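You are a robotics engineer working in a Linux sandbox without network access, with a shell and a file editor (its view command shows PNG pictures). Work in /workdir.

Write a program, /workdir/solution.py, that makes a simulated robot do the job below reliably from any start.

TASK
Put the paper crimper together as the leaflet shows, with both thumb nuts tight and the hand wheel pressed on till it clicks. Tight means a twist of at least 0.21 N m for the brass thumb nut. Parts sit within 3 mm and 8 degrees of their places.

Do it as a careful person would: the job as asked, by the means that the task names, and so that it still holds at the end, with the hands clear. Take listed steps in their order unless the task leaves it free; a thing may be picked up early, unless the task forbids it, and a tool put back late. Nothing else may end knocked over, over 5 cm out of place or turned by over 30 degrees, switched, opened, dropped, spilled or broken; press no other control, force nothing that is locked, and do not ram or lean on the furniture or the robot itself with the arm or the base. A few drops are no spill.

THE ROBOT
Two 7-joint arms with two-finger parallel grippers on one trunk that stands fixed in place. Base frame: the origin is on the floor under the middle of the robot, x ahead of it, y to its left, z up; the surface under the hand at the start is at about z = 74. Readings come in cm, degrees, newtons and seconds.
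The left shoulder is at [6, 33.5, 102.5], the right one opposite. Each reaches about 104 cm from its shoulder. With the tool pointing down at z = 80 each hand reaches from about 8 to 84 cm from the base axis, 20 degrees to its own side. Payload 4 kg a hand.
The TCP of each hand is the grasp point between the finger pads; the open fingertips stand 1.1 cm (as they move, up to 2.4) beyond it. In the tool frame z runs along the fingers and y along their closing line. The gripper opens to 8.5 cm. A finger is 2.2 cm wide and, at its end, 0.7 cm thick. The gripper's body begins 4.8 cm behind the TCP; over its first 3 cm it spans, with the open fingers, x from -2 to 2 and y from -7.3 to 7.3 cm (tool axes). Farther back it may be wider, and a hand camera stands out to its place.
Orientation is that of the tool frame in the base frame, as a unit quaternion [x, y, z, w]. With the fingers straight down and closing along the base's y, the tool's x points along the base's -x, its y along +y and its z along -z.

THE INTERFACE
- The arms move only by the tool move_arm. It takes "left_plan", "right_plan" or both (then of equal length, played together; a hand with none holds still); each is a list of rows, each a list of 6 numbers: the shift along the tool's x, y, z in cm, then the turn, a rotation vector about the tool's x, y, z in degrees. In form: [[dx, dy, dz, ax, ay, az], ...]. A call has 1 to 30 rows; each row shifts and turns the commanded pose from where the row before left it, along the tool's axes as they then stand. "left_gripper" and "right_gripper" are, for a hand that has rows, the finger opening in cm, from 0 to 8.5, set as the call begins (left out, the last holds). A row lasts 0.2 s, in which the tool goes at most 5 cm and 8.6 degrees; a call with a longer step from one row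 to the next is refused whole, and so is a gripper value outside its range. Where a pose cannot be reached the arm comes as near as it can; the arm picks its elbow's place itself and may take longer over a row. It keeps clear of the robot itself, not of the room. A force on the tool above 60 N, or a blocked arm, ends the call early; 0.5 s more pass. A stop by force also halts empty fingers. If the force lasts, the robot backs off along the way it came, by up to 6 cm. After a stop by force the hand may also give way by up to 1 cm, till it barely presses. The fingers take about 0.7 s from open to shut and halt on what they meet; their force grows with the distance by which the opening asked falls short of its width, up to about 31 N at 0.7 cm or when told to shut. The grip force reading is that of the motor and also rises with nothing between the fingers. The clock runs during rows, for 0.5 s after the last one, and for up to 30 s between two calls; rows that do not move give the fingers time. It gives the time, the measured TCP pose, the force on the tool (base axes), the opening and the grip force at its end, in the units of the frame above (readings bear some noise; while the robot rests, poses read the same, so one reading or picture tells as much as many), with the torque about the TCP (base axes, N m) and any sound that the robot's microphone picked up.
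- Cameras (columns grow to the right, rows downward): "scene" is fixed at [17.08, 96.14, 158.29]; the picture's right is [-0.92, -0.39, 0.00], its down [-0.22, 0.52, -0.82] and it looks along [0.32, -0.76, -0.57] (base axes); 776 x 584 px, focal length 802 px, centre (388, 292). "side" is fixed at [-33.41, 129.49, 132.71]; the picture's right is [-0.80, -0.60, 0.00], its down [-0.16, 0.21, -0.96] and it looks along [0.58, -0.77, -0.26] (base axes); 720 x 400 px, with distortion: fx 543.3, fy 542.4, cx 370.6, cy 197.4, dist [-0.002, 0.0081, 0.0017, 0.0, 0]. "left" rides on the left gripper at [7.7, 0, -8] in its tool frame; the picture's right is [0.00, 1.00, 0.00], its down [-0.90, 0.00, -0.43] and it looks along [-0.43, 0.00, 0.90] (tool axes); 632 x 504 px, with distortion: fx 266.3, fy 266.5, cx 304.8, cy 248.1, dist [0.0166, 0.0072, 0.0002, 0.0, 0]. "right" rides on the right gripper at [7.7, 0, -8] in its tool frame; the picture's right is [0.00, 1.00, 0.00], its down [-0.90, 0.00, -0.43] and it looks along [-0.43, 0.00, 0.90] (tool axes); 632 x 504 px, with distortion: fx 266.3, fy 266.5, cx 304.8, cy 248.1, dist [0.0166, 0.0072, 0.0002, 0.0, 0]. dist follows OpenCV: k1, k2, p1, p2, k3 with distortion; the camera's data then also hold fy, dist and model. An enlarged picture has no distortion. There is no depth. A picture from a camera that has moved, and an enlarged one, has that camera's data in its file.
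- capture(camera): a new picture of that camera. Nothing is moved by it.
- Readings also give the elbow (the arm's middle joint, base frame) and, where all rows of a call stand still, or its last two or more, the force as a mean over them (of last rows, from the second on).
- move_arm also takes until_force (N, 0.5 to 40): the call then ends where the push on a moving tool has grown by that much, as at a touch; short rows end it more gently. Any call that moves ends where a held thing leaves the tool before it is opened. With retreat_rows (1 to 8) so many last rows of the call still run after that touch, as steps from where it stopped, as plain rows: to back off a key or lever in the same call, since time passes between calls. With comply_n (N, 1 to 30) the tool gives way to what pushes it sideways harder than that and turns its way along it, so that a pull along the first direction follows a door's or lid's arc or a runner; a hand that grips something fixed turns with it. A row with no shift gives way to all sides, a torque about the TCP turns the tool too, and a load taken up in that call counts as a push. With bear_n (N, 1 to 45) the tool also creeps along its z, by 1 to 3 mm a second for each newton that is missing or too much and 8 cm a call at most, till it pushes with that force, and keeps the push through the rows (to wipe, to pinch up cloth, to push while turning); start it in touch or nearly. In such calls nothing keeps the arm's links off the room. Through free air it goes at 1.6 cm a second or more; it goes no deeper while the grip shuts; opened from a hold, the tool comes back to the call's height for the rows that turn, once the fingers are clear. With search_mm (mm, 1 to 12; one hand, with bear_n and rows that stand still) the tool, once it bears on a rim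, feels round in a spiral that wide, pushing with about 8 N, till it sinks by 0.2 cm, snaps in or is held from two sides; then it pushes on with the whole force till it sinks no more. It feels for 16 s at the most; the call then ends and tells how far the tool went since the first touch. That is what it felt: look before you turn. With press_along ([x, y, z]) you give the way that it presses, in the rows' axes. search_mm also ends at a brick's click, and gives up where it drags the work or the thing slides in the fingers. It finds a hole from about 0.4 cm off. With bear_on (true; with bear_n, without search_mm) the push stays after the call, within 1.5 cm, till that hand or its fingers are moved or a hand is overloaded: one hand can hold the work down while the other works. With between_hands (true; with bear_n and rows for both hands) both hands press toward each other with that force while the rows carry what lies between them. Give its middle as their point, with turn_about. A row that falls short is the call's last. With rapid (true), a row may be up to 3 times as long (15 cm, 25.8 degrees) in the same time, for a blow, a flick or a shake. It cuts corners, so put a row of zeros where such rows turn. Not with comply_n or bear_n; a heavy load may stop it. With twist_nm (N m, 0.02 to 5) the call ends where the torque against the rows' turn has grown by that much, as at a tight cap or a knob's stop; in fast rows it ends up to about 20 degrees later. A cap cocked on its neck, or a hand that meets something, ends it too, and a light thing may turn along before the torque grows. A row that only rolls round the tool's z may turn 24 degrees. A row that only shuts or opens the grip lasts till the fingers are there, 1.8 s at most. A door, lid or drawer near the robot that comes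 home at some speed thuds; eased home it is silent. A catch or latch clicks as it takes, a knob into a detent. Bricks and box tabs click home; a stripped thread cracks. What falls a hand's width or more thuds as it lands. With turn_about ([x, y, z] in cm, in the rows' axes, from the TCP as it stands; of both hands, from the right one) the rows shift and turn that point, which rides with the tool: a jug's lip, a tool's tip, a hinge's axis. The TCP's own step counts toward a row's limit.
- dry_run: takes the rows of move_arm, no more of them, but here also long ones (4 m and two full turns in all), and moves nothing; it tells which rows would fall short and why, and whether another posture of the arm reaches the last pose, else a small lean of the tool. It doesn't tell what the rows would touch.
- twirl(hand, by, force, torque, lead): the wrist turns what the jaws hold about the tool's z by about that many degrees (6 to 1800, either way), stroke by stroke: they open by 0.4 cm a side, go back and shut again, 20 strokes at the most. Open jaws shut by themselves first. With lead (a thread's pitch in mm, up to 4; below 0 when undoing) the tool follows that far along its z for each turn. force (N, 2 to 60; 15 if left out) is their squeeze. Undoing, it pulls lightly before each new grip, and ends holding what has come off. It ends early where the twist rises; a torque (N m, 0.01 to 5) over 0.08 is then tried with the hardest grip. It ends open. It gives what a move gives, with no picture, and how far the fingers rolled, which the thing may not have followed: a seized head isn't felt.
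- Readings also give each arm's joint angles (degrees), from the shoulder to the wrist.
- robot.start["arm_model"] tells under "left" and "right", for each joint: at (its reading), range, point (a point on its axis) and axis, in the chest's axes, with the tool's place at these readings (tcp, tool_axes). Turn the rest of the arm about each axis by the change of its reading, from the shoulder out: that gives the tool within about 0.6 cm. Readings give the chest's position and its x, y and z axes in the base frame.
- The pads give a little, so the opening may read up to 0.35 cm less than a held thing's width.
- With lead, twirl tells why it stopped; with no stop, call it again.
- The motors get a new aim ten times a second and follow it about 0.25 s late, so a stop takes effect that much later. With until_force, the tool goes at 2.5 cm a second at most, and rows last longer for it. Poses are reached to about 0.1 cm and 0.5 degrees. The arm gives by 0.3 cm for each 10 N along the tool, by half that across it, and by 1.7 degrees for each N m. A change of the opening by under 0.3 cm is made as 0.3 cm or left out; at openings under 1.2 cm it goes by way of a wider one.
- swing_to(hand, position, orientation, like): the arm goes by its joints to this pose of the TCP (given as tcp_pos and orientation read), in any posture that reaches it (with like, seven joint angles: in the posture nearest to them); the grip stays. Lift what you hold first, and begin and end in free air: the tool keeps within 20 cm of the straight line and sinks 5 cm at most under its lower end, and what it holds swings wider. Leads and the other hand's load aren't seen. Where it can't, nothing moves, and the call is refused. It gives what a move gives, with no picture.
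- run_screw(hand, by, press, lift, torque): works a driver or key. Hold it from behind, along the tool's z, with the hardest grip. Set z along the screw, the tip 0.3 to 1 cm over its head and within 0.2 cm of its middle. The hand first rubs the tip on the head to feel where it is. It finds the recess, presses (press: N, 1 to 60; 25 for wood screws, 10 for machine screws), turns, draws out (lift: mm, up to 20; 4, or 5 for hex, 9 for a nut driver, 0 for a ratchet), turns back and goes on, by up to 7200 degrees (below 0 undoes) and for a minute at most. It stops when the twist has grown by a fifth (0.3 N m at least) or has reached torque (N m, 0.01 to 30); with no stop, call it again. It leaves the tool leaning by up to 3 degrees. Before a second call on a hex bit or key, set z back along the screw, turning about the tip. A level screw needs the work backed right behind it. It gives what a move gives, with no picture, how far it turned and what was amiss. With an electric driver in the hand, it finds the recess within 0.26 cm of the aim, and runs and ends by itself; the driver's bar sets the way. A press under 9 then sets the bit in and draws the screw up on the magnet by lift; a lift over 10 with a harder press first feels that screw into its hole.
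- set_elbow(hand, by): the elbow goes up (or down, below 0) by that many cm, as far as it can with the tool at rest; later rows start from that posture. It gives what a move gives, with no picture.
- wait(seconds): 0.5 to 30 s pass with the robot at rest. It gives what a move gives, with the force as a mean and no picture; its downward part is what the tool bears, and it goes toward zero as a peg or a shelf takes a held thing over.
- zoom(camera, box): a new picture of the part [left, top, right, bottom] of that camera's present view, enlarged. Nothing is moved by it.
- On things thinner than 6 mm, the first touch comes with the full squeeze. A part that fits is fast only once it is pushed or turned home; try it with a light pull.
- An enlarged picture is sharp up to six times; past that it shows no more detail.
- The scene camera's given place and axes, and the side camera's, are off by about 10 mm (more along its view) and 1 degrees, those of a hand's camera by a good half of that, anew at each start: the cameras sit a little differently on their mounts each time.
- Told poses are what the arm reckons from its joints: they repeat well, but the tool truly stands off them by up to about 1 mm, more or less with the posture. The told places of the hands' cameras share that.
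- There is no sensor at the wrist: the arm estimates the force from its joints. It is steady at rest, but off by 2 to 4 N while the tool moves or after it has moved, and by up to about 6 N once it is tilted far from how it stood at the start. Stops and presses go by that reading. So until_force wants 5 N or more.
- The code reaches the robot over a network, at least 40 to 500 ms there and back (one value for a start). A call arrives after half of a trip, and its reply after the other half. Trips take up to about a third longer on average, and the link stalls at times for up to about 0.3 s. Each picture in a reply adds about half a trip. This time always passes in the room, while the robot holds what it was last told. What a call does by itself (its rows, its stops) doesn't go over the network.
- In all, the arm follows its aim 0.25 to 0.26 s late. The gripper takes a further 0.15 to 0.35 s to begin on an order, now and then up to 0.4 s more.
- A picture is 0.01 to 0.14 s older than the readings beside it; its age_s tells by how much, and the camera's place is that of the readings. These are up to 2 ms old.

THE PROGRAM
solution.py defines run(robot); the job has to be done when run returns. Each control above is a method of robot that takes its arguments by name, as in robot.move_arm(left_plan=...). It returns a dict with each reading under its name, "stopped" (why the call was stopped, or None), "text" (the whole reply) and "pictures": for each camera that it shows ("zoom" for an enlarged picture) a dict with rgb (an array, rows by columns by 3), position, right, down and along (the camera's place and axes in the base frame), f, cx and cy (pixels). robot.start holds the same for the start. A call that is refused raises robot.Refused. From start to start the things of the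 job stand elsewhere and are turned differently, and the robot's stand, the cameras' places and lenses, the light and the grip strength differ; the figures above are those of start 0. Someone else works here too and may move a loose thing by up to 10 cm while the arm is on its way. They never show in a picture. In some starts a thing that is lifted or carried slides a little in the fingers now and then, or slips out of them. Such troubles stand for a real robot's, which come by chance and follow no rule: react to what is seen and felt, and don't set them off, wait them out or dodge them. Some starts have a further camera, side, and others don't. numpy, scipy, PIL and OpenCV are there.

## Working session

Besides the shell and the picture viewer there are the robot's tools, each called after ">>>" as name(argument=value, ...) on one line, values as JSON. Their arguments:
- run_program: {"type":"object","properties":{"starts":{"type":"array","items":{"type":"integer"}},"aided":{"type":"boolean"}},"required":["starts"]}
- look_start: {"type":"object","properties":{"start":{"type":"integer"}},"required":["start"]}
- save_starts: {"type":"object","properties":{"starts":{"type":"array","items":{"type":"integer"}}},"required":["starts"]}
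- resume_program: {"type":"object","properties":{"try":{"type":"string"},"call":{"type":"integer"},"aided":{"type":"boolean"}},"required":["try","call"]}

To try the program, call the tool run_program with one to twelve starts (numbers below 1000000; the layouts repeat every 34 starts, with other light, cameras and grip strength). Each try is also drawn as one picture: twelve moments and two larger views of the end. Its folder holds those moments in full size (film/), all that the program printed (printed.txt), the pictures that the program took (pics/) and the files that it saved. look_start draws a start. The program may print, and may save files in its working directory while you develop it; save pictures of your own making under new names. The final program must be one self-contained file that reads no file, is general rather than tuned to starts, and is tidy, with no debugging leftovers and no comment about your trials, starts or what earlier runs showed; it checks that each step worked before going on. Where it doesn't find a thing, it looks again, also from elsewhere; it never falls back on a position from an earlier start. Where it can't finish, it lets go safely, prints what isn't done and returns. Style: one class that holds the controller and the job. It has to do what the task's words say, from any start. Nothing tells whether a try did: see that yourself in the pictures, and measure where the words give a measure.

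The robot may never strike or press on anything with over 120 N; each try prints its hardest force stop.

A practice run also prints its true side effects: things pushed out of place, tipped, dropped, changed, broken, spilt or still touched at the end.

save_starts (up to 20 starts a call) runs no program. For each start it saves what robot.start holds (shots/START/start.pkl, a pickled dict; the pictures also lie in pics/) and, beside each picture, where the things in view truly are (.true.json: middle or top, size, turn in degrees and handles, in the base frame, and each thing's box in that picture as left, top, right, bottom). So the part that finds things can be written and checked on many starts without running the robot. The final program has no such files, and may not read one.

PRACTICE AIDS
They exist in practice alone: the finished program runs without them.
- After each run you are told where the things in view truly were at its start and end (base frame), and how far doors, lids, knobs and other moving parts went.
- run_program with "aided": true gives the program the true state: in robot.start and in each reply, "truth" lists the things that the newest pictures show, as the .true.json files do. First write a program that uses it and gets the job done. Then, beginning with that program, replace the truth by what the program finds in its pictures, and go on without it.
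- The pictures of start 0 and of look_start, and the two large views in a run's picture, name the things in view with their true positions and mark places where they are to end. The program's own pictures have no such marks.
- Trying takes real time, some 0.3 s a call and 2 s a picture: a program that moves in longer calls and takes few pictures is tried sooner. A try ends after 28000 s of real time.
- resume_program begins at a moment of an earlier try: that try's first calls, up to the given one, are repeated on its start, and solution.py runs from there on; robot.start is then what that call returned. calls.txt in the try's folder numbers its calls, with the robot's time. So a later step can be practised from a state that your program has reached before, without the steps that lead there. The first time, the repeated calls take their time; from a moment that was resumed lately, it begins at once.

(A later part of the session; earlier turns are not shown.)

```bash
cd /workdir && cat src/c_robot.py src/d_parts.py
```

```text
# ---------------------------------------------------------------- the arms and their grippers

SHOULDER = {"left": np.array([6, 33.5, 102.5]), "right": np.array([6, -33.5, 102.5])}
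OTHER = {"left": "right", "right": "left"}
UPPER_ARM, FOREARM, HAND_LENGTH, REACH = 42.05, 31.45, 30.95, 72.9
FLIPPED = -15  # With its second joint below this, the shoulder has tipped over to where its first joint soon ends.
MOUNT = pose((7.7, 0, -8)) @ turn(EY, -25.5) @ turn(EZ, 90)
BULGES = np.array([(x, side * y, z, 1) for x, y, z in ((11.2, 2.5, -6.6), (-8, 2.5, -8), (0, 7.4, -7)) for side in (-1, 1)])
PICTURE = Record(size=np.array([632, 504]), f=266.3, centre=np.array([305, 248]))


def wrapped(degrees):
    return (degrees + 180) % 360 - 180


def pointing_down(position, heading, lean=(0, 0, 0)):
    """A tool pose: its camera toward the heading, and the whole then leant by a rotation vector."""
    return pose(position, Rotation.from_rotvec(lean).as_matrix()) @ turn(EZ, heading) @ turn(EX, 180)


def attitude(T):
    """The heading and lean of a tool pose."""
    lean = unit(np.cross(-EZ, T[:3, 2])) * np.arccos(np.clip(-T[2, 2], -1, 1))
    ahead = Rotation.from_rotvec(-lean).apply(T[:3, 0])
    return np.degrees(np.arctan2(ahead[1], ahead[0])), lean


def wrist_of(tools):
    return tools[..., :3, 3] - HAND_LENGTH * tools[..., :3, 2]


def posture(hand, tools, elbow=None):
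    """The arm's stretch and the wrist's roll and bend at tool poses; with the elbow up, unless it is given."""
    line = wrist_of(tools) - SHOULDER[hand]
    span, along = np.linalg.norm(line, axis=-1), unit(line)
    cos = np.clip((span ** 2 + FOREARM ** 2 - UPPER_ARM ** 2) / (2 * span * FOREARM), -1, 1)[..., None]
    forearm = along * cos - unit(EZ - along * along[..., 2:]) * np.sqrt(1 - cos ** 2)
    if elbow is not None:
        forearm = unit(wrist_of(tools) - elbow)
    x, y, z = (dot(forearm, tools[..., :3, k]) for k in range(3))
    return span, np.degrees(np.arctan2(y, x)), np.degrees(np.arccos(np.clip(z, -1, 1)))


def bearing_of(hand, T):
    """The direction from the shoulder to the wrist, in degrees about the upright."""
    return np.degrees(np.arctan2(*(wrist_of(T) - SHOULDER[hand])[1::-1]))


def easy_joints(hand, T):
    """Roughly the joint angles that reach a tool pose with the elbow up."""
    _, roll, bend = posture(hand, T)
    side = 1 if hand == "right" else -1
    return [float(angle) for angle in (side * bearing_of(hand, T), 40, -15, 65, 15, bend, side * roll)]


def elbow_sag(hand, T, elbow):
    """How far the elbow is below a posture near the top of its circle, if it has swung well out of that."""
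    along = unit(wrist_of(T) - SHOULDER[hand])
    up, out = unit(EZ - along * along[2]), elbow - SHOULDER[hand]
    out = out - along * (out @ along)
    return 0.95 * np.linalg.norm(out) * up[2] - out[2] if unit(out) @ up < 0.75 else 0


def strain(hand, tools):
    """How awkward tool poses are for an arm; endless for those that it can't take."""
    span, roll, bend = posture(hand, tools)
    lean = np.degrees(np.arccos(np.clip(-tools[..., 2, 2], -1, 1)))
    cost = (lean / 25) ** 2 + (np.maximum(span - 68, 0) / 4) ** 2 + (np.maximum(np.abs(roll) - 110, 0) / 50) ** 2
    able = (span < REACH) & (span > 34) & (np.abs(roll) < 165) & (bend > 22) & (bend < 108) & (lean < 66)
    lowest = (tools[..., 2, :] @ BULGES.T).min(-1)
    return np.where(able & (lowest > TABLE + 0.3), cost, np.inf)


def within_reach(hand, T, pivot=None, reach=REACH):
    """The pose leant about a pivot toward the shoulder, as far as the arm's length demands."""
    pivot = T[:3, 3] if pivot is None else pivot
    a, b = wrist_of(T) - pivot, SHOULDER[hand] - pivot
    limit = (a @ a + b @ b - reach ** 2) / (2 * np.linalg.norm(a) * np.linalg.norm(b))
    excess = np.degrees(np.arccos(np.clip(unit(a) @ unit(b), -1, 1)) - np.arccos(np.clip(limit, -1, 1)))
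    return pose(pivot) @ turn(unit(np.cross(a, b)), max(excess, 0)) @ pose(-pivot) @ T


def eased(hand, T):
    """A pose on the way, leant less where the wrist would bend too far, and more where the arm is too short."""
    heading, lean = attitude(T)
    choices = (pointing_down(T[:3, 3], heading, share * lean) for share in np.linspace(1, 0, 21))
    return within_reach(hand, next((choice for choice in choices if posture(hand, choice)[2] < 100), T))


def viewpoint(hand, target, distance, heading, lean=(0, 0, 0)):
    """A tool pose whose camera sees the target clear of the fingers."""
    sight = MOUNT[:3, 3] + distance * unit(np.array([-0.1, 0, 1]))
    return within_reach(hand, pointing_down(target, heading, lean) @ pose(-sight), np.array(target, float), 70)


def between(A, B, spin=0.0):
    """Poses on the straight way from A to B; the heading changes the way that is nearest to spin."""
    (heading, lean), (final_heading, final_lean) = attitude(A), attitude(B)
    spin += wrapped(final_heading - heading - spin)
    n = max(gap(A, B)[0] / 4, (abs(spin) + np.degrees(np.linalg.norm(final_lean - lean))) / 8, 1)
    return [pointing_down(A[:3, 3] + t * (B[:3, 3] - A[:3, 3]), heading + t * spin, lean + t * (final_lean - lean))
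            for t in np.linspace(0, 1, int(np.ceil(n)) + 1)[1:]]


def rows_through(poses, pace):
    """The rows of move_arm that lead through the poses."""
    rows = []
    for A, B in zip(poses, poses[1:]):
        length, angle = gap(A, B)
        n = int(np.ceil(max(length / pace, angle / 8.4, 1)))
        way = [nudged(A, offset(A, B) * k / n) for k in range(n + 1)]
        for P, Q in zip(way, way[1:]):
            rows.append((offset(np.eye(4), inverse(P) @ Q) * np.repeat([1, 180 / np.pi], 3)).tolist())
    return rows


def fingertip(opening):
    """How far the fingertips stand beyond the TCP."""
    return np.sqrt(5.75 ** 2 - (opening / 2 - 0.57) ** 2) - 3.3


def prism(xs, section):
    """A convex solid between two values of x, given by its section in y and z."""
    corners = np.array([(x, y, z) for x in xs for y, z in section], float)
    return Record(corners=corners, planes=np.unique(ConvexHull(corners).equations.round(6), axis=0))


@cache
def gripper(width, play=0.0):
    """The hand in the tool's axes, its fingers with play outward: pads, fingers, links, body and camera."""
    inner, tip, solids = width / 2, fingertip(width), []
    back = inner + 0.72 + play
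    for side, (half, section) in product((-1, 1), (
            (1.1, [(inner, tip), (back, tip), (back, tip - 3.75), (inner, tip - 3.75)]),
            (0.8, [(back, tip - 0.2), (back + 0.65, tip - 0.6), (back + 0.8, tip - 4.4), (back, tip - 4.4)]),
            (2.0, [(inner, tip - 4.3), (back, tip - 3.75), (back + 2.3, tip - 4.5), (7.4, -7), (7.4, -11), (0.5, -11), (0.5, -7.5)]))):
        solids.append(prism((-half, half), [(side * y, z) for y, z in section]))
    for xs, half, front, rear in (((-2, 2), 4, -5.8, -8), ((-4.6, 4.6), 4.9, -7.6, -36), ((-8, -3), 2.5, -8, -22),
                                  ((5.4, 11.2), 2.5, -6.6, -12)):
        solids.append(prism(xs, [(-half, front), (half, front), (half, rear), (-half, rear)]))
    return Record(solids=solids, points=np.concatenate([solid.corners for solid in solids]),
                  bodies=hull([solid.planes for solid in solids]), in_sight=Record(solids=solids[:-2]))


# ---------------------------------------------------------------- the crimper (x ahead, y along the rollers)

TABLE, BOARD = 74.0, 0.9
PLATE, SIDES = np.array([8, 9.3]), (1, -1)


def frame_shape():
    solids = [box((-8, 8), (-9.3, 9.3), (0, 1.35), 0.1)]
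    for side in SIDES:
        solids += [rod((-1.52 * side, 6.7 * side, 9), (-1.52 * side, 6.7 * side, 11), 0.3),
                   box((-0.8, 0.8), (6 * side, 7.4 * side), (1, 2.8), 0.08)]
        for face in SIDES:
            solids += [box((0.64 * face, 2.39 * face), (6 * side, 7.4 * side), (1, 9.17), 0.08),
                       box((0.8 * face, 2.39 * face), (5.5 * side, 6.1 * side), (1, 3.45), 0.08),
                       rod((5.5 * face, 3 * side, 1), (5.5 * face, 3 * side, 2.75), 0.3)]
    return shape(solids)


def board_shape():
    """The board round the frame, with the holders of bridge, rollers and wheel."""
    solids = [box((-9.5, 18.5), (-36, 36), (-3, 0))]
    for side in SIDES:
        solids += [box((4.3, 9.7), 23.5 + side * np.array([4.55, 5.45]), (0, 1)),
                   box((3.9, 7.1), -30.9 + side * np.array([1.0, 1.5]), (0, 1.5))]
        for middle in (23.5, -22.5):
            ys = middle + side * np.array([6.4, 7.2])
            solids += [box(14.3 + face * np.array([0.65, 1.45]), ys, (0, 2.5)) for face in SIDES]
    return shape(solids)


def roller_shape(stub):
    solids = [rod((0, -5.4, 0), (0, 5.4, 0), 1.5), rod((0, -9.4 if stub else -9, 0), (0, 9, 0), 0.6)]
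    return shape(solids + [rod((0, -11.2, 0), (0, -9, 0), 0.39)] * stub)


FORMS = dict(
    table=shape([box((0, 200), (-200, 200), (TABLE - 10, TABLE))], step=100),
    leaflet=shape([box((0, 1), (-25, 25), (0, 32))], step=1.5),
    frame=frame_shape(), board=board_shape(), purple=roller_shape(False), teal=roller_shape(True),
    wood=shape([box((-2.1, 2.1), (-4.8, 4.8), (-1.7, 1.7))],
               [((0, 3 * side, 1.7 * face), face * EZ, 0.36) for side in SIDES for face in SIDES]),
    bearing=shape([box((-half, half), ys, (-0.95, 0.95), 0.05)
                   for half, ys in ((1.1, (0.075, 1.85)), (0.59, (-1.5, 0.1)), (1.1, (-1.85, -1.47)))], step=0.2),
    bridge=shape([box((-2.4, 2.4), (-8, 8), (-0.4, 0.4))],
                 [((-1.52 * side, 6.7 * side, 0.4 * face), face * EZ, 0.38) for side in SIDES for face in SIDES]),
    nut=shape([rod((0, 0, -0.35), (0, 0, 0.75), 1.4, 12), rod((0, 0, -0.75), (0, 0, -0.3), 0.69)],
              [((0, 0, 0.75 * face), face * EZ, 0.33) for face in SIDES], 0.2),
    wheel=shape([rod((0, -0.9, 0), (0, 0.9, 0), 2.2)], [((0, 0.9 * face, 0), face * EY, 0.425) for face in SIDES], 0.25))

LYING, ON_SIDE, ON_END = np.eye(4), turn(EY, 90), turn(EX, 90)

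# The ways that each part can rest: its attitude, the turn about the upright after which it looks the same,
# and how many regrasps it is from the rest out of which it goes to its seat.
RESTS = dict(
    frame=[(LYING, 180, 0)], purple=[(LYING, 180, 0)], teal=[(LYING, 360, 0)],
    bridge=[(LYING, 180, 0), (turn(EY, 180), 180, 1)],
    wood=[(LYING, 180, 0), (ON_SIDE, 180, 2), (ON_END, 180, 1)],
    nut=[(LYING, 30, 0), (turn(EX, 180), 30, 2), (ON_END, 360, 1)],
    bearing=[(LYING, 360, 0), (ON_SIDE, 360, 1), (ON_END, 180, 1), (inverse(ON_END), 180, 1)],
    wheel=[(LYING, 180, 1), (ON_END, 1, 0)])

# Colours as logarithms of red / green, blue / green and green, less those of the mat: mean and spread.
TINTS = dict(
    mat=((0, 0, -0.1), (0.02, 0.025, 0.35)), table=((0.2, -0.265, 0.15), (0.025, 0.045, 0.35)),
    frame=((0.09, -0.11, 0.3), (0.03, 0.04, 0.35)), bridge=((0.065, -0.05, 0.4), (0.03, 0.035, 0.35)),
    wood=((0.3, -0.39, -0.05), (0.04, 0.06, 0.4)), nut=((0.25, -0.78, -0.1), (0.1, 0.16, 0.55)),
    bearing=((0.07, -0.005, -0.9), (0.025, 0.04, 0.45)), wheel=((1.05, -0.07, -1), (0.25, 0.12, 0.5)),
    purple=((0.35, 0.52, -0.55), (0.1, 0.15, 0.5)), teal=((-0.78, 0, -0.1), (0.25, 0.08, 0.5)))
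GLINTING = ("nut", "bridge", "frame")

COUNTS = dict(purple=1, teal=1, bridge=1, wheel=1, wood=2, bearing=4, nut=2)
HOLDERS = dict(purple=shift(14.3, 23.5, 1.8), teal=shift(14.3, -22.5, 1.8), bridge=shift(7, 23.5, 1.4), wheel=shift(5.5, -30.9, 2.2))
LEAFLET = shift(22.5, 0, -BOARD) @ turn(EY, 27)


def seat(kind, name, T, entry, way=EZ, rest=0.0):
    """A part's place in the frame. It comes from the side of way, meets the frame at the distance entry and slides on to rest."""
    return Record(kind=kind, name=name, T=T, entry=entry, way=way, rest=rest)


def bearing_seats(level, height):
    return [seat("bearing", f"{level} {name} bearing block", turn(EZ, yaw) @ shift(0, 7.4, height), 10.1 - height)
            for name, yaw in (("left", 0), ("right", 180))]


STEPS = [[seat("wood", "rear wooden block", shift(5.5, 0, 3.05), 1.5), seat("wood", "front wooden block", shift(-5.5, 0, 3.05), 1.5)],
         [seat("purple", "purple roller", shift(z=3.4), 6.35)],
         bearing_seats("lower", 4.95),
         [seat("teal", "teal roller", shift(z=6.5), 3.25)],
         bearing_seats("upper", 8.05),
         [seat("bridge", "bridge", shift(z=9.55), 1.85)],
         [seat("nut", "left thumb nut", shift(-1.52, 6.7, 10.7), 1.05, rest=0.55),
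          seat("nut", "right thumb nut", shift(1.52, -6.7, 10.7), 1.05, rest=0.55)],
         [seat("wheel", "hand wheel", shift(0, -10.3, 6.5), 1.8, -EY, 0.2)]]


def turns(axis, step, flip=None):
    """All turns about an axis in such steps, and the same after a half turn about the axis flip."""
    ways = [turn(axis, angle) for angle in np.arange(0, 360, step)]
    return np.array(ways + [way @ turn(flip, 180) for way in ways if flip is not None])


SYMMETRIES = dict(wood=turns(EZ, 180, EY), purple=turns(EY, 5, EZ), teal=turns(EY, 5), bearing=turns(EY, 180),
                  bridge=turns(EZ, 180), nut=turns(EZ, 30), wheel=turns(EY, 7.5, EZ))


def nearest_rest(kind, poses):
    """For poses of a part: their tilt from the nearest way to rest, and how many regrasps that way needs."""
    cosines = np.array([(poses[..., 2, :3] @ (rest @ SYMMETRIES[kind])[:, 2, :3].T).max(-1) for rest, _, _ in RESTS[kind]])
    return np.degrees(np.arccos(np.clip(cosines.max(0), -1, 1))), np.array([rest[2] for rest in RESTS[kind]])[cosines.argmax(0)]


def pinch(width, face, offsets, depths, across=EX, middle=(0, 0, 0), most=180):
    """Two faces to grip, and the ways to do so: slanted by up to most, shifted along them, the tips so deep past their middle."""
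    base = pointing_down(middle, 0 if across is EY else 90)
    return Record(width=width, face=face, offsets=offsets, depths=depths, most=most, T=ON_SIDE @ base if across is EZ else base)


ROLLER_PINCH = pinch(3.0, (5.4, 0.6), (0, -1.2, 1.2, -2.4, 2.4), (0.6, 0.9, 1.2), most=30)
PINCHES = dict(
    wood=[pinch(4.2, (4.8, 1.7), (0, -1.2, 1.2, -2.4, 2.4), (-0.6, 0, 0.6, 1.2)),
          pinch(3.4, (4.8, 2.1), (0,), (-0.6, 0.3, 1.2), EZ)],
    purple=[ROLLER_PINCH], teal=[ROLLER_PINCH],
    bearing=[pinch(2.2, (0.89, 0.95), np.arange(-4, 5) * 0.3, (-0.1, 0.25, 0.6, 0.9), middle=(0, 0.96, 0)),
             pinch(3.7, (1.1, 0.95), (0, -0.5, 0.5), (-0.2, 0.1, 0.4, 0.7), EY),
             pinch(1.9, (0.89, 1.1), (0, -0.5, 0.5), (0, 0.4, 0.8), EZ, (0, 0.96, 0))],
    bridge=[pinch(4.8, (8, 0.4), (0, -1.2, 1.2), (-0.8, -0.5, -0.2, 0.15, 0.5, 0.9))],
    nut=[pinch(2.7, (0.36, 0.55), (0, -0.5, 0.5, -0.8, 0.8), (0.15, 0.3, 0.45, 0.7), middle=(0, 0, 0.2)),
         pinch(1.5, (0.55, 0.55), (0, -0.5, 0.5), (0.2, 0.6), EZ)],
    wheel=[pinch(4.4, (0.9, 0.6), (0, -0.4, 0.4), (0.3, 0.6, 0.9, 1.2))])
SHAFT_PINCHES = [pinch(1.2, (1.6, 0.25), (0,), (0.5, 0.8), middle=(0, 7 * side, 0), most=45) for side in SIDES]
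MAKESHIFT_PINCHES = dict(
    purple=SHAFT_PINCHES, teal=SHAFT_PINCHES,
    bearing=[pinch(2.2, (0.19, 0.95), (0, -0.5, 0.5), (0, 0.4, 0.8), middle=(0, -1.66, 0)),
             pinch(1.9, (0.89, 0.59), (0, -0.5, 0.5), (-0.3, 0.1, 0.5), EZ, (0, -0.96, 0))],
    bridge=[pinch(4.8, (8, 0.4), (-5, -3, 3, 5), (0.15, 0.5, 0.9), most=60), pinch(0.8, (8, 2.4), (0, -3, 3), (-1, 0), EZ)],
    wheel=[pinch(1.8, (1.5, 1.5), (0, -0.7, 0.7), (-0.7, 0, 0.7), EY)])


@cache
def grasps(kind, makeshift=False):
    """The ways to hold a part: poses of the tool in the part's axes, with their widths and how poor the hold is."""
    found = []
    for faces in PINCHES[kind] + MAKESHIFT_PINCHES.get(kind, []) * makeshift:
        tip, hand, rows = fingertip(faces.width), gripper(faces.width + 0.4), []
        grid = np.array([(x, 0, z) for x, z in product(*(np.linspace(-half, half, int(half / 0.06)) for half in faces.face))])
        for slant, heading, aside, depth in product(np.arange(-172.5, 181, 7.5), (0, 180), faces.offsets, faces.depths):
            T = turn(EY, slant) @ turn(EZ, heading) @ shift(aside, 0, depth - tip)
            local = apply(inverse(T), grid)
            touched = grid[(np.abs(local[:, 0]) < 1.1) & (local[:, 2] < tip - 0.05) & (local[:, 2] > tip - 3.75)]
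            if abs(slant) <= faces.most and len(touched) > 3:
                rows.append((faces.T @ T, len(touched), np.linalg.norm(apply(faces.T, touched.mean(0))), aside))
        fullest = np.percentile([row[1] for row in rows], 80)
        for T, area, lever, aside in rows:
            if area > 0.14 * fullest and distance(hand.bodies, apply(inverse(T), FORMS[kind].skin)).min() > 0.1:
                found.append((T, faces.width, 0.4 * max(fullest / area - 1, 0) + (lever / 2.2) ** 2 + 0.1 * abs(aside)))
    poses, widths, costs = map(np.array, zip(*found))
    return Record(poses=poses, widths=widths, costs=costs)
```

```bash
cd /workdir && cat src/e_find.py
```

```text
# ---------------------------------------------------------------- finding parts

CELL = 0.4
GRID = np.moveaxis(np.mgrid[-15:15:CELL, -16:16:CELL, -0.8:15:CELL], 0, -1)


def mat_tint(view):
    """The tint of the mat, which is the bluest of the large areas in a picture."""
    tints = view.tint[::4, ::4].reshape(-1, 3)
    order = np.argsort(tints[:, 0] - tints[:, 1])
    tint = np.median(tints[order[len(order) // 14:len(order) // 6]], axis=0)
    misses = np.abs(tints - tint)[:, :2].max(1)
    return np.median(tints[misses < misses.min() + 0.05], axis=0)


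def mat_mask(view, board):
    """Which pixels have the mat behind them."""
    pixels = np.dstack(np.meshgrid(*(np.arange(2, n, 4) for n in PICTURE.size)))
    local = apply(inverse(board), cast(view, pixels.reshape(-1, 2), board[2, 3]))
    inside = (np.abs(local[:, :2] - (4.5, 0)) < (12.8, 34.8)).all(1).reshape(pixels.shape[:2])
    return cv2.resize(inside.astype(np.float32), view.rgb.shape[1::-1])


def likeness(kind, view, glints=True):
    """For each pixel, how likely it is by its colour to show that kind of part."""
    odds = {name: np.exp(-0.5 * (((view.tint - np.float32(view.mat + mean)) / np.float32(spread)) ** 2).sum(2))
            for name, (mean, spread) in TINTS.items()}
    if kind == "wood":
        odds["wood"], odds["table"] = odds["wood"] + odds["table"] * view.on_mat, odds["table"] * (1 - view.on_mat)
    share = odds[kind] / (sum(odds.values()) + 0.003)
    return np.maximum(share, np.float32(0.6) * (view.rgb[..., :2].min(2) > 235)) if glints and kind in GLINTING else share


def evidence(kind, view, blur):
    """Maps to score outlines on: the products of the picture's gradients at a blur (px), and the part's colour."""
    image = cv2.GaussianBlur(view.smooth, (0, 0), blur)
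    gx, gy = (cv2.Sobel(image, cv2.CV_32F, *order, scale=np.hypot(blur, 1.2) / 8) for order in ((1, 0), (0, 1)))
    return Record(edges=np.dstack([dot(gx, gx), dot(gx, gy), dot(gy, gy)]), colour=likeness(kind, view))


def scores(seen, maps, shifts=np.zeros((1, 2))):
    """How well an outline, moved by each of the shifts (px), follows edges and encloses the part's colour."""
    if seen.rim.sum() < 8:
        return np.zeros(len(shifts)), np.zeros(len(shifts))
    pixels = seen.pixels + shifts[:, None]
    xx, xy, yy = np.moveaxis(sample(maps.edges, pixels), -1, 0)
    nx, ny = seen.normals.T
    across = xx * nx * nx + 2 * xy * nx * ny + yy * ny * ny
    clear = np.sqrt(np.maximum(2 * across - xx - yy, 0))
    edge = np.average(clear / (clear + 0.012), axis=1, weights=np.where(seen.rim, 1, 0.6))
    step = (0.3 * seen.scale[:, None] * seen.normals)[seen.rim]
    colour = sample(maps.colour, pixels[:, seen.rim] - step) - sample(maps.colour, pixels[:, seen.rim] + step)
    return edge, colour.mean(1)


def floor_under(bodies, point):
    """The height of the topmost body at a place."""
    column = np.c_[np.tile(point[:2], (150, 1)), TABLE + np.arange(150) / 10 - 0.05]
    return column[distance(bodies, column) < 0, 2].max(initial=TABLE - 0.05) + 0.05


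def landings(spot, eye, ground):
    """The places on the line of sight to a spot that are just above some surface."""
    places, floors = [], []
    for place in np.linspace(spot, spot + (eye - spot) * 11 / (eye - spot)[2], 34):
        floor = floor_under(ground.bodies, place)
        if 0.4 < place[2] - floor < (2.1 if not places else 1.3) and all(abs(floor - other) > 0.8 for other in floors):
            places, floors = places + [place], floors + [floor]
    return places or [spot]


def set_down(form, T, level, eye):
    """The pose moved along the line of sight until the shape's lowest point is on a level."""
    ray = T[:3, 3] - eye
    return pose(ray * (level - apply(T, form.corners)[:, 2].min()) / ray[2]) @ T


def unrest(form, T, ground):
    """By how much a pose sinks into the ground, or lacks its support on some side of its middle."""
    if ground is None:
        return 0
    points = apply(T, form.corners)
    gaps, away = distance(ground.bodies, points), (points - T[:3, 3])[:, :2]
    hanging = max(gaps[side > -0.3].min() for side in np.c_[away, -away].T)
    return min(max(0, -gaps.min() - 0.1) + max(0, hanging - 0.1), 0.7)


def slopes(place, radius, ground):
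    """How a part may lie at a place, flat or tipped over a step: the tilt and the level of its lowest point."""
    if ground is None:
        return [(np.eye(4), TABLE + BOARD)]
    middle = floor_under(ground.bodies, place)
    levels, tilted = [middle], []
    for way in (EX, -EX, EY, -EY):
        probes = (radius + 0.5) * np.array([(0.5, 0), (1, 0), (0.35, 0.5), (0.35, -0.5)]) @ [way, np.cross(EZ, way)]
        ahead, behind = ([floor_under(ground.bodies, place + side * probe) for probe in probes] for side in SIDES)
        low, high = min(ahead), min(max(behind + [middle]), min(ahead) + 3.5)
        if high - low > 0.3:
            levels += [level for level in (low, high) if abs(level - middle) < 1.5 and np.abs(level - np.array(levels)).min() > 0.3]
            steepest = np.degrees(np.arctan(min(high - low + 0.6, 1.2 * radius) / min(radius, 3 + radius / 3)))
            tilted += [(turn(np.cross(EZ, way), share * steepest), low) for share in (0.35, 0.6, 0.85)]
    return [(np.eye(4), level) for level in levels] + tilted


def stances(kind, place, ground):
    """The attitudes that a part may have at a place: rotation, level of its lowest point, and how odd it is."""
    radius = FORMS[kind].radius
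    ways = slopes(place, radius, ground)
    for rank, (rest, period, _) in enumerate(RESTS[kind]):
        for yaw in np.arange(0, period, np.clip(25 / radius, 4, min(12, period / 3 + 4))) - 90:
            for slope, level in ways:
                if rank < 2 or slope[2, 2] == 1:
                    yield slope @ turn(EZ, yaw) @ rest, level, 0.01 * rank + 0.01 * (slope[2, 2] < 1)


def upright_axis(T):
    """The one of a pose's axes, either way round, that points most nearly up."""
    return max(np.r_[T[:3, :3].T, -T[:3, :3].T], key=lambda axis: axis[2])


def settle(kind, T, level, view, ground, reach=0.4):
    """Fit a part that rests on a level: flat if it nearly is, else with its tilt left free."""
    form, eye = FORMS[kind], view.camera[:3, 3]
    if ground is None:
        return fit(form, T, [view], (2, 2, 2, 1, 1, 5), 3 * reach)
    for width in (reach, 0.15):
        up = upright_axis(T)
        flat = up[2] > np.cos(np.radians(3))
        if flat:
            T = nudged(T, np.r_[0, 0, 0, np.cross(up, EZ)])
        sigmas = (0.6, 0.6, 0.04, 0.3, 0.3, 12) if flat else (0.6, 0.6, 0.15, 6, 6, 12)
        T, agreement = fit(form, set_down(form, T, level, eye), [view], sigmas, width)
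    return T, agreement


def merit(kind, T, agreement, view, maps):
    """How sure a fitted pose is: about 1 for a part that is there, and less where little of it is in sight."""
    seen = outline(FORMS[kind], T, view, view.blockers)
    edge, colour = scores(seen, maps)
    return (0.4 * agreement + 0.6 * edge[0] + 0.3 * colour[0]) * min(1, 0.3 + seen.share)


def likeliest(kind, results, views):
    """The best of some poses with their merits. A nut's boss is brass on brass, so it earns too little where it faces the camera."""
    def bonus(T):
        return np.mean([np.clip(2 * T[:3, 2] @ unit(T[:3, 3] - view.camera[:3, 3]), 0, 1) for view in views])

    return max(results, key=lambda result: result[1] + 0.17 * (kind == "nut") * bonus(result[0]))


def locate(kind, view, place, ground, guesses=(), span=None):
    """The best pose for a part that the view shows within a span of a place, and its merit."""
    form, eye = FORMS[kind], view.camera[:3, 3]
    scale, span = view.f / ((place - eye) @ view.camera[:3, 2]), span or min(0.55 * form.radius, 4.5)
    steps = np.linspace(-span, span, 2 * int(min(span / 0.2, 9)) + 1) * scale
    coarse, fine = evidence(kind, view, 0.55 * (steps[1] - steps[0])), evidence(kind, view, max(0.5, 0.025 * scale))
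    shifts, ranked = np.dstack(np.meshgrid(steps, steps)).reshape(-1, 2), []
    for stance, level, oddness in stances(kind, place, ground):
        T = set_down(form, pose(place) @ stance, level, eye)
        seen = outline(form, T, view, most=80)
        score = sum(scores(seen, coarse, shifts)) * min(1, 0.3 + seen.share)
        T[:3, 3] = cast(view, project(view, T[:3, 3]) + shifts[score.argmax()], T[2, 3])[0]
        ranked.append((score.max() - oddness - 0.3 * unrest(form, T, ground), T, level, oddness))
    results = []
    for _, T, level, oddness in sorted(ranked, key=lambda entry: -entry[0])[:12]:
        T, agreement = settle(kind, T, level, view, ground)
        results.append((T, merit(kind, T, agreement, view, fine) - oddness - 0.5 * unrest(form, T, ground)))
    for guess, (rise, tilt, trust) in product(guesses, ((0.08, 1.5, 0.02), (0.25, 5, -0.04))):
        T, agreement = fit(form, guess, [view], (0.4, 0.4, rise, tilt, tilt, 4), 0.4)
        results.append((T, merit(kind, T, agreement, view, fine) + trust))
    return likeliest(kind, results, [view])


def spots(kind, view, centre, known, count):
    """Places on the table round a centre where the view shows a patch of a part's colour and size, apart from the known bodies."""
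    step, radius = 0.3, FORMS[kind].radius
    xs, ys = np.meshgrid(centre[0] + np.arange(-33, 35, step), centre[1] + np.arange(-60, 60, step))
    points = np.dstack([xs, ys, np.full_like(xs, TABLE + 2)])
    pixels = project(view, points)
    share = sample(likeness(kind, view, kind != "nut"), pixels) * ((pixels > 0) & (pixels < PICTURE.size)).all(2)
    share[share > 0.05] *= ~hidden(known, points[share > 0.05], view.camera[:3, 3])
    for _ in range(count):
        near, far = (cv2.GaussianBlur(share, (0, 0), width * radius / step) for width in (0.4, 1.0))
        best = np.unravel_index((near - far).argmax(), near.shape)
        if near[best] - far[best] < 0.1:
            return
        yield points[best]
        share[np.linalg.norm(points - points[best], axis=2) < radius + 0.3] = 0


def carve(kind, views, centre, known):
    """For a grid of points round a centre: how surely all the views that show a point have the part's colour there."""
    points = apply(centre, GRID)
    shares = np.array([sample(likeness(kind, view), project(view, points)) for view in views])
    live, solid = (shares > 0.3).sum(0) >= 2, np.zeros(GRID.shape[:3])
    if live.any():
        covered = np.array([hidden(view.blockers, points[live], view.camera[:3, 3]) for view in views])
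        solid[live] = np.maximum(shares[:, live], covered).min(0) * (covered.sum(0) < 2) * (distance(known, points[live]) > 0.2)
    return solid


def heaps(kind, solid):
    """The middles of the part-sized heaps in a carved grid, leaving out those at its edge."""
    solid, radius = solid.copy(), FORMS[kind].radius
    for _ in range(4):
        peak = np.unravel_index(gaussian_filter(solid, 0.35 * radius / CELL).argmax(), solid.shape)
        near = np.linalg.norm(GRID - GRID[peak], axis=3) < 1.3 * radius
        if solid[near].sum() < 25:
            return
        middle = np.average(GRID[near], axis=0, weights=solid[near])
        solid[near] = 0
        if (np.abs(middle[:2]) < PLATE + 2 + radius / 4).all():
            yield middle


def locate_freely(kind, views, centre, known, solid, middle):
    """The best pose, in any attitude, for the part that makes a heap in a carved grid, and its merit."""
    form = FORMS[kind]
    turned = Rotation.random(12000, random_state=0).as_matrix()
    inner = 0.8 * form.skin[::len(form.skin) // 40] @ turned.transpose(0, 2, 1)
    places = middle + np.array(list(product((-1, 0, 1), repeat=3))) * min(0.2 * form.radius, 0.8)
    filling = np.array([map_coordinates(solid, ((inner + place - GRID[0, 0, 0]) / CELL).T, order=0).mean(0) for place in places])
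    coarse, fine = ([evidence(kind, view, blur) for view in views] for blur in (3, 0.7))
    shifts, ranked = np.array(list(product(range(-12, 13, 4), repeat=2))), []
    for k in np.argsort(-filling.max(0))[:int(3000 / form.radius)]:
        T = centre @ pose(places[filling[:, k].argmax()], turned[k])
        ranked.append((sum(sum(scores(outline(form, T, view, view.blockers, 80), maps, shifts)).max()
                           for view, maps in zip(views, coarse)), T))

    def refine(T):
        for reach in (0.7, 0.25):
            T, agreement = fit(form, T, views, (1, 1, 1, 15, 15, 15), reach)
        sunk = max(0, -distance(known, apply(T, form.skin)).min() - 0.15)
        return T, np.sort([merit(kind, T, agreement, *pair) for pair in zip(views, fine)])[1:].mean() - 0.5 * sunk

    results = [refine(T) for _, T in sorted(ranked, key=lambda entry: -entry[0])[:25]]
    random, flips = np.random.default_rng(0), [np.eye(4)] + [turn(axis, 180) for axis in np.eye(3)]
    for spread, flip in product((0, 0.5, 0.3, 0.1, 0, 0.5, 0.3, 0.1, 0.3, 0), flips):
        jolt = random.normal(0, spread, 6) / np.repeat([1, form.radius], 3)
        results.append(refine(nudged(likeliest(kind, results, views)[0], jolt) @ flip))
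    return likeliest(kind, results, views)


def hand_eye(sightings, correction, frame):
    """The camera's correction and the frame's pose that fit the sightings (told camera pose, frame as seen from it)."""
    def misfit(x):
        C, F = nudged(correction, x[:6]), nudged(frame, x[6:])
        return np.concatenate([offset(told @ C @ seen, F) / np.repeat([0.06, 0.003], 3) for told, seen in sightings]
                              + [offset(np.eye(4), C) / [0.5, 0.5, 1, 0.015, 0.015, 0.015],
                                 [(F[2, 3] - TABLE - BOARD) / 0.15, F[0, 2] / 0.001, F[1, 2] / 0.001]])

    x = least_squares(misfit, np.zeros(12), loss="soft_l1", f_scale=2).x
    return nudged(correction, x[:6]), nudged(frame, x[6:])
```

```bash
cd /workdir && sed -n 1,390p src/f_job.py
```

```text
# ---------------------------------------------------------------- the job

PLAY, RELEASE, APPROACH, HOVER = 0.45, 0.22, 4.5, 0.8
PITCH, TWIST, LEAST_TWIST = 1.0, 0.33, 0.27
SEATED, GIVE = 0.6, 0.07
REST = {"left": pointing_down((42, 52, 99), 0), "right": pointing_down((42, -52, 99), 0)}
SURE = dict(frame=0.7, wood=0.8, purple=0.78, teal=0.78, bridge=0.85, wheel=0.85, bearing=0.68, nut=0.85)
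LOOKOUTS = [("right", (5, -22), 0), ("left", (5, 22), 0), ("left", (-12, 12), -50), ("right", (-12, -12), 50),
            ("right", (10, -34), -60), ("left", (10, 34), 60), ("left", (14, 4), -70), ("right", (14, -4), 70),
            ("right", (-24, -30), 0), ("left", (-24, 30), 0), ("left", (-26, 0), 0)]


class Crimper:
    """Controls the robot and puts the paper crimper together."""

    def __init__(self, robot):
        self.robot, self.state = robot, robot.start
        self.troubles = (RuntimeError, ValueError, robot.Refused)
        self.aim = {hand: self.tool(hand) for hand in SHOULDER}
        self.correction = {hand: np.eye(4) for hand in SHOULDER}
        self.mat, self.parked, self.heard = {}, set(), ""
        self.frame = self.board = self.held = None
        self.lookouts = LOOKOUTS
        self.parts, self.filled, self.mishaps, self.decoys, self.hunches = [], [], [], [], []

    # ------------------------------------------------------------ readings and the model of the scene

    def tool(self, hand):
        return pose(self.state[hand + "_tcp_pos"], Rotation.from_quat(self.state[hand + "_orientation"]).as_matrix())

    def width(self, hand):
        return float(np.clip(round(self.state[hand + "_grip_width"], 1), 0, 8.5))

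    def holding(self):
        return -0.55 < self.state[self.held.hand + "_grip_width"] - self.held.width < self.held.slack

    def missing(self, kind):
        return COUNTS[kind] - sum(part.kind == kind for part in self.parts + self.filled)

    def vacant(self, seats):
        return [seat for seat in seats if all(seat.name != other.name for other in self.filled)]

    def forget(self, part):
        self.parts = [other for other in self.parts if other is not part]

    def misleads(self, T):
        """How often what was seen at a place has proved wrong."""
        return sum(gap(T, decoy)[0] < 1.5 for decoy in self.decoys)

    def over_frame(self, T, margin=0.0):
        return (np.abs(apply(inverse(self.frame), T[:3, 3])[:2]) < PLATE + margin).all()

    def things(self, without=None):
        """The shapes in the scene, with their poses."""
        things = [(FORMS["table"], np.eye(4))]
        if self.frame is not None:
            things += [(FORMS["board"], self.board), (FORMS["frame"], self.frame), (FORMS["leaflet"], self.board @ LEAFLET)]
        things += [(FORMS[seat.kind], self.frame @ seat.T) for seat in self.filled]
        return things + [(FORMS[part.kind], part.T) for part in self.parts if part is not without]

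    def world(self, without=None, near=None):
        """What the hands must keep clear of, or the part of it that is near a place."""
        things = self.things(without)
        planes = [planes for form, T in things for planes in placed(form, T)]
        points = np.concatenate([apply(T, form.skin) for form, T in things])
        if near is not None:
            planes = [body for body in planes if (body @ np.r_[near, 1]).max() < 19]
            points = points[np.linalg.norm(points - near, axis=1) < 19]
        return Record(bodies=hull(planes), points=points)

    def hand_with_load(self, hand):
        shape = gripper(self.width(hand), PLAY)
        if self.held is None or self.held.hand != hand:
            return shape
        form, T = FORMS[self.held.kind], self.held.T
        return Record(points=np.r_[shape.points, apply(T, form.skin[::3])],
                      bodies=hull([solid.planes for solid in shape.solids] + placed(form, T)))

    # ------------------------------------------------------------ moving

    def note(self, reply):
        """Take in the readings of a call, and tell whether it ran to its end."""
        self.state = reply
        self.heard += str(reply.get("heard", ""))
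        return not reply["stopped"] and not any("out of reach" in name for name in reply)

    def send(self, hand, rows, opening=None, **options):
        if opening is not None:
            options[hand + "_gripper"] = float(np.clip(opening, 0, 8.5))
        self.parked.discard(hand)
        return all(self.note(self.robot.move_arm(**{hand + "_plan": rows[first:first + 30]}, **options))
                   for first in range(0, len(rows), 30))

    def play(self, hand, poses, **options):
        """Lead the tool through poses. Rows count from the commanded pose, which is tracked with the readings' help."""
        ran = self.send(hand, rows_through([self.aim[hand], *poses], 3 if self.held else 4.8), **options)
        trust = 0.4 if ran and "bear_n" not in options and gap(poses[-1], self.tool(hand))[0] < 0.35 else 1
        self.aim[hand] = nudged(poses[-1], trust * offset(poses[-1], self.tool(hand)))
        if self.held and self.held.hand == hand and not self.holding():
            raise RuntimeError(f"the {self.held.kind} has left the fingers")
        return ran

    def grip(self, hand, opening):
        self.send(hand, [[0.0] * 6] * 3, opening)

    def reach(self, hand, goal):
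        """Go to a pose nearby, and correct until the readings agree."""
        for _ in range(3):
            self.play(hand, [goal])
            miss, angle = gap(self.tool(hand), goal)
            if miss < 0.1 and angle < 0.4:
                break

    def press(self, hand, way, force, **options):
        """Bear along a direction with a force."""
        along = self.tool(hand)[:3, :3].T @ way
        self.play(hand, [self.aim[hand]] * 6, bear_n=force, press_along=along.tolist(), **options)

    def route(self, hand, goal):
        """The lowest way up, across and down to a pose that leaves room round the hand and its load."""
        start, world, body = self.tool(hand), self.world(), self.hand_with_load(hand)
        roll = posture(hand, start, self.state[hand + "_elbow"])[1]
        spin = posture(hand, goal)[1] - roll + bearing_of(hand, goal) - bearing_of(hand, start)
        for height in max(start[2, 3], goal[2, 3]) + np.arange(0, 21, 2):
            A, B = (shift(z=height - T[2, 3]) @ T for T in (start, goal))
            across = np.array([eased(hand, T) for T in [A] + between(A, B, spin)])
            if clearance(body, across, world).min() > 1.5:
                break
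        rise, fall = ([eased(hand, T) for T in between(*leg)] if gap(*leg)[0] > 0.1 else [] for leg in ((start, A), (B, goal)))
        return (rise + list(across[1:]) + fall)[:-1] + [within_reach(hand, goal)]

    def raise_elbow(self, hand):
        sag = elbow_sag(hand, self.tool(hand), self.state[hand + "_elbow"])
        if sag > 1:
            self.note(self.robot.set_elbow(hand=hand, by=float(sag)))

    def unwind(self, hand):
        """Bring an arm whose joints are running out of range back to an easy posture, high over its place of rest."""
        goal = shift(z=5) @ REST[hand]
        self.play(hand, [within_reach(hand, shift(z=max(goal[2, 3] - self.aim[hand][2, 3], 0)) @ self.aim[hand])])
        self.play(hand, self.route(hand, shift(z=max(self.tool(hand)[2, 3], 88) - goal[2, 3]) @ goal) + [goal])
        if self.tool(hand)[2, 3] < 94:
            raise RuntimeError(f"the {hand} arm can't get clear")
        self.note(self.robot.swing_to(hand=hand, position=goal[:3, 3].tolist(), like=easy_joints(hand, goal),
                                      orientation=Rotation.from_matrix(goal[:3, :3]).as_quat().tolist()))
        self.aim[hand] = self.tool(hand)

    def follow(self, hand, goal, opening=None):
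        """Go to a pose through free air."""
        if opening and clearance(gripper(opening), self.tool(hand)[None], self.world())[0] < 0.3:
            self.back_out(hand)
        if opening is not None and self.state[hand + "_joint angles"][1] < FLIPPED:
            self.unwind(hand)
        self.raise_elbow(hand)
        if not self.play(hand, self.route(hand, goal), opening=opening) and not self.state["stopped"]:
            if gap(self.tool(hand), goal)[0] > 2:
                self.unwind(hand)
                self.play(hand, self.route(hand, goal), opening=opening)
        if self.state["stopped"] or gap(self.tool(hand), goal)[0] > 2:
            raise RuntimeError(f"the {hand} arm fell short on its way")
        self.raise_elbow(hand)

    def park(self, hand):
        if hand not in self.parked:
            self.follow(hand, REST[hand])
            self.parked.add(hand)

    def travel(self, hand, goal, opening=None):
        """Go to a pose with the other hand out of the way."""
        self.park(OTHER[hand])
        self.follow(hand, goal, opening)

    def back_out(self, hand, opening=None):
        """Open the fingers, if asked to, and draw them straight back."""
        if opening is not None:
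            self.held = None
            self.grip(hand, opening)
        self.play(hand, [within_reach(hand, self.aim[hand] @ shift(z=-step)) for step in (0.5, 1.5, 3, APPROACH)])

    # ------------------------------------------------------------ seeing

    def look(self, hand, place, radius, without=None):
        """An enlarged picture of what lies within a radius of a place, and what is known to block it."""
        camera = self.tool(hand) @ MOUNT @ self.correction[hand]
        local = apply(inverse(camera), place)
        size = PICTURE.size * np.clip(2 * radius / max(local[2], 1) * PICTURE.f / PICTURE.size[1], 0.2, 1)
        corner = np.clip(local[:2] / max(local[2], 1) * PICTURE.f + PICTURE.centre - size / 2, 0, PICTURE.size - size)
        reply = self.robot.zoom(camera=hand, box=[int(v) for v in (*corner, *(corner + size))])
        view = make_view(reply["pictures"]["zoom"], self.correction[hand])
        view.mat = self.mat.setdefault(hand, mat_tint(view))
        view.hand = placed(gripper(self.width(hand)).in_sight, self.tool(hand), 0.1)
        view.on_mat = 0 if self.board is None else mat_mask(view, self.board)
        self.block(view, without)
        return view

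    def block(self, view, without=None, frame=True):
        things = [(form, T) for form, T in self.things(without)[2:] if frame or form is not FORMS["frame"]]
        view.blockers = hull(view.hand + [planes for form, T in things for planes in placed(form, T, -0.03)])

    def look_from(self, hand, place, distance, turned, radius, lean=(0, 0, 0)):
        """Look down on a place, the camera turned by so much from the side that is far from the shoulder."""
        heading = np.degrees(np.arctan2(*(place - SHOULDER[hand])[1::-1])) * (turned != 0) + turned
        self.travel(hand, viewpoint(hand, place, distance, heading, lean), 8.5)
        return self.look(hand, place, radius)

    def sight_frame(self, hand):
        """Search for the frame from high up."""
        places = [(62, 0), (58, 18), (58, -18), (74, 0), (44, 0)] if self.frame is None else [self.frame[:2, 3]] * 2
        for attempt, place in enumerate(places):
            self.mat.pop(hand, None)
            view = self.look_from(hand, np.r_[place, TABLE + 1], 45 - 3 * attempt, 0, 24)
            self.block(view, frame=False)
            for spot in spots("frame", view, place, hull(view.hand), 2):
                T, sureness = locate("frame", view, spot, None)
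                if sureness > SURE["frame"]:
                    return view, T
        raise RuntimeError("the frame is not in sight")

    def measure_frame(self, hand, guess, distance, turned, lean):
        """Look at the whole frame, which is within a few cm of the guess. Gives the view, and its pose or None."""
        view, fits = self.look_from(hand, guess[:3, 3] + 3 * EZ, distance, turned, 15, lean * EY), []
        self.block(view, frame=False)
        for dx, dy in ((0, 0), (1, 1), (1, -1), (-1, 1), (-1, -1)):
            T = fit(FORMS["frame"], shift(dx, dy) @ guess, [view], (2, 2, 2, 1, 1, 2), 1.5)[0]
            fits.append(fit(FORMS["frame"], T, [view], (2, 2, 2, 1, 1, 2), 0.4))
        T, agreement = max(fits, key=lambda result: result[1])
        return view, T if agreement > 0.65 else None

    def calibrate(self, hand):
        """Find the frame, and from views of it from several sides how the hand's camera truly sits."""
        view, frame = self.sight_frame(hand)
        sightings = [(view.told, inverse(view.camera) @ frame)]
        self.correction[hand], frame = hand_eye(sightings, self.correction[hand], frame)
        for standpoint in ((30, -80, 0), (26, 1, -0.3), (30, 80, 0), (33, 40, -0.15), (33, -40, -0.15)):
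            view, T = self.measure_frame(hand, frame, *standpoint)
            if T is not None:
                sightings.append((view.told, inverse(view.camera) @ T))
                self.correction[hand], frame = hand_eye(sightings, self.correction[hand], frame)
            if len(sightings) == 4:
                self.frame = self.board = frame if self.frame is None else nudged(frame, offset(frame, self.frame) / 2)
                return
        raise RuntimeError("the frame can't be measured")

    def frame_in(self, view):
        """The frame's pose as a close view shows it."""
        self.block(view, frame=False)
        frame, agreement = fit(FORMS["frame"], self.frame, [view], (0.15, 0.15, 0.1, 0.15, 0.15, 0.25), 0.35)
        self.block(view)
        return frame if agreement > 0.5 else self.frame

    def admit(self, kind, T, sureness):
        """Note a find where nothing else is known to be: as a part if it is sure enough, else as a hunch."""
        if all(gap(T, other)[0] > 1.5 for _, other in self.things()[4:]):
            (self.parts if sureness > SURE[kind] else self.hunches).append(Record(kind=kind, T=T, seat=None, sureness=sureness))

    def survey(self, hand, place, turned, distance=42, caution=0.1):
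        """Look down on a place near the frame, and note the parts there that aren't known yet."""
        view = self.look_from(hand, apply(self.board, (*place, 0)), distance, turned, 0.52 * distance)
        for kind in filter(self.missing, COUNTS):
            known = [(form, T) for form, T in self.things() if form is FORMS[kind] or (kind == "bridge" and form is FORMS["frame"])]
            masked = hull(view.hand + [planes for form, T in known for planes in placed(form, T, 0.5)])
            for spot in spots(kind, view, self.board[:2, 3], masked, self.missing(kind) + 2):
                if self.missing(kind):
                    guesses, ground = [self.board @ HOLDERS[kind]] if kind in HOLDERS else [], self.world(near=spot)
                    T, sureness = likeliest(kind, [locate(kind, view, place, ground, guesses)
                                                   for place in landings(spot, view.camera[:3, 3], ground)], [view])
                    # Shadows in the frame pass for parts easily, and so do places that have misled before.
                    sureness -= 0.2 * self.over_frame(T, 1.5) + 0.1 * self.misleads(T)
                    self.admit(kind, T, sureness - caution)
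                    self.block(view)

    def search(self, kinds):
        """Look from one place after another until no part of these kinds is missing; at first only clear finds count."""
        self.hunches = []
        for caution, lookout in product((0.1, 0), self.lookouts):
            if any(self.missing(kind) for kind in kinds):
                self.survey(*lookout, caution=caution)

    def follow_hunches(self, kind):
        """While no loose part of a kind is known, take a closer look at the places where one seemed most likely."""
        hunches = sorted((hunch for hunch in self.hunches if hunch.kind == kind), key=lambda hunch: -hunch.sureness)
        for _ in range(4):
            if hunches and all(part.kind != kind for part in self.parts):
                self.decoys.append(hunches[0].T)
                self.search_round(kind, hunches[0].T)
                hunches = [hunch for hunch in hunches if gap(hunch.T, hunches[0].T)[0] > 6]

    def search_round(self, kind, T):
        """Look from three sides for parts that lie near a pose, in any attitude."""
        centre, inward = shift(*(T - self.frame)[:2, 3]) @ self.frame, (T - self.frame)[1, 3] / 70
        left, right = (np.clip(lean + inward, -0.65, 0.65) * EX for lean in (-0.5, 0.5))
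        views = [self.look_from(hand, centre[:3, 3] + 4 * EZ, 30, turned, 17, lean) for hand, turned, lean in (
            ("left", 1, left), ("left" if inward >= 0 else "right", 0, (-0.5 if T[0, 3] > 46 else 0.3) * EY), ("right", 1, right))]
        known = self.world(near=centre[:3, 3]).bodies
        solid = carve(kind, views, centre, known)
        for middle in heaps(kind, solid):
            if self.missing(kind):
                self.admit(kind, *locate_freely(kind, views, centre, known, solid, middle))

    def look_again(self, hand, part):
        """Measure a loose part from close by; it is forgotten if it isn't there any more."""
        form, place = FORMS[part.kind], part.T[:3, 3]
        view = self.look(hand, place, form.radius + 2.5, part)
        T, sureness = locate(part.kind, view, place, self.world(part, place), [part.T], 1.2)
        if sureness < SURE[part.kind] - 0.1:
            self.forget(part)
            self.decoys.append(part.T)
            return False
        part.T = min(T @ SYMMETRIES[part.kind], key=lambda same: gap(same, part.T)[1])
        return True

    def inspect(self, hand, seat):
        """Find a part on the line into its seat. Gives the seat's pose, how far the part is short of it, and how sure that is."""
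        form, results = FORMS[seat.kind], []
        view = self.look(hand, apply(self.frame, seat.T[:3, 3]), form.radius + 4)
        maps, blockers = evidence(seat.kind, view, 1.0), view.blockers
        view.hand = view.hand + placed(form, self.frame @ seat.T, 0.3)
        frame = self.frame_in(view)
        view.blockers, home, way = blockers, frame @ seat.T, frame[:3, :3] @ seat.way
        sigmas, yaws = np.r_[0.07 + 0.3 * np.abs(seat.way), 1, 1, 1], (0,)
        if seat.kind == "nut":
            sigmas[5], yaws = 10, (0, 10, 20)
        for short, yaw in product(np.arange(0, seat.entry + 0.3, 0.35), yaws):
            T, agreement = fit(form, pose(short * way) @ home @ turn(EZ, yaw), [view], sigmas, 0.25)
            results.append((merit(seat.kind, T, agreement, view, maps) - 0.02 * short, (T - home)[:3, 3] @ way))
        sureness, short = max(results)
        return home, short, sureness

    # ------------------------------------------------------------ choosing how to hold and move a part

    @staticmethod
    def easiest(tools, costs, shape, world, sweep):
        """Of a few tool poses, the cheapest that leaves room for the hand, also backed out and along a sweep."""
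        best, order = (np.inf, None), np.argsort(costs)[:np.isfinite(costs).sum()]
        for index in [*order[:3], *order[3::len(order) // 10 + 1]]:
            if costs[index] >= best[0]:
                break
            T = tools[index]
            room = clearance(shape, T[None], world)[0]
            if room > 0.1:
                way = [T @ shift(z=-step) for step in (1.5, 3)] + [pose(share * sweep[index]) @ T for share in (0.3, 0.65, 1)]
                room = min(room, clearance(shape, np.array(way), world).min())
                if room > 0.1:
                    best = min(best, (costs[index] + (max(0.45 - room, 0) / 0.3) ** 2, index))
        return best

    def wariness(self, tools):
        """A cost for tool poses that are like those at which something went wrong."""
        return sum(3 * np.exp(-((tools - T)[..., :3, 3] ** 2).sum(-1) - ((tools - T)[..., :3, :3] ** 2).sum((-1, -2)) / 0.25)
                   for T in self.mishaps)

    def plan(self, part, goals, limit):
        """The cheapest hand and grasp, below a limit, to take a part to one of the goals, or None."""
        options, choices, best, seat = grasps(part.kind), [], None, goals[0].seat
        targets, sweeps, extra = (np.array([getattr(goal, name) for goal in goals]) for name in ("T", "sweep", "cost"))
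        picks, puts = part.T @ SYMMETRIES[part.kind][:, None] @ options.poses, targets[:, None] @ options.poses
        raised, lifts = puts.copy(), np.tile(2.5 * EZ, (len(picks), 1))
        raised[..., :3, 3] += sweeps[:, None]
        for hand in ["right"] if seat and seat.kind == "wheel" else SHOULDER:
            pick_costs = np.maximum(strain(hand, picks), strain(hand, picks @ shift(z=-APPROACH))) + self.wariness(picks)
            put_costs = np.maximum(strain(hand, puts), strain(hand, raised))
            if seat and seat.kind == "nut":
                span, roll, _ = posture(hand, raised)
                put_costs = np.where((puts[..., 2, 2] < -0.9999) & (span < REACH + 2.5),
                                     np.abs(roll) / 200 + (np.maximum(span - 68, 0) / 3) ** 2, np.inf)
            put_costs = put_costs + extra[:, None] + self.wariness(puts)
            bounds = options.costs + pick_costs.min(0) + put_costs.min(0) + 0.15 * (hand in self.parked)
            choices += [(bounds[j], hand, j, pick_costs[:, j], put_costs[:, j]) for j in np.flatnonzero(bounds < limit)]
        here, there = self.world(part, part.T[:3, 3]), self.world(part, targets[:, :3, 3].mean(0))
        for bound, hand, j, pick_costs, put_costs in sorted(choices, key=lambda choice: choice[0]):
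            if bound >= limit:
                break
            width = options.widths[j]
            pick_cost, i = self.easiest(picks[:, j], pick_costs, gripper(width, PLAY), here, lifts)
            if i is None:
                continue
            put_cost, k = self.easiest(puts[:, j], put_costs, gripper(width, RELEASE), there, sweeps)
            cost = bound + pick_cost - pick_costs.min() + put_cost - put_costs.min()
            if cost < limit:
                limit, best = cost, Record(part=part, hand=hand, width=width, goal=goals[k], cost=cost, play=PLAY, slack=0.3,
                                           grasp=options.poses[j], pick=SYMMETRIES[part.kind][i] @ options.poses[j])
        return best

    def plan_rescue(self, part, limit):
        """The cheapest way, below a limit, just to get hold of a part: also askew, by its very top or with little play. Or None."""
        options, skin, world, best = grasps(part.kind, True), FORMS[part.kind].skin, self.world(part, part.T[:3, 3]), None
        random, n = np.random.default_rng(len(self.decoys)), 100000
        j, skew = random.integers(len(options.poses), size=n), random.normal(0, 0.25, (n, 3)) * random.random((n, 1))
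```

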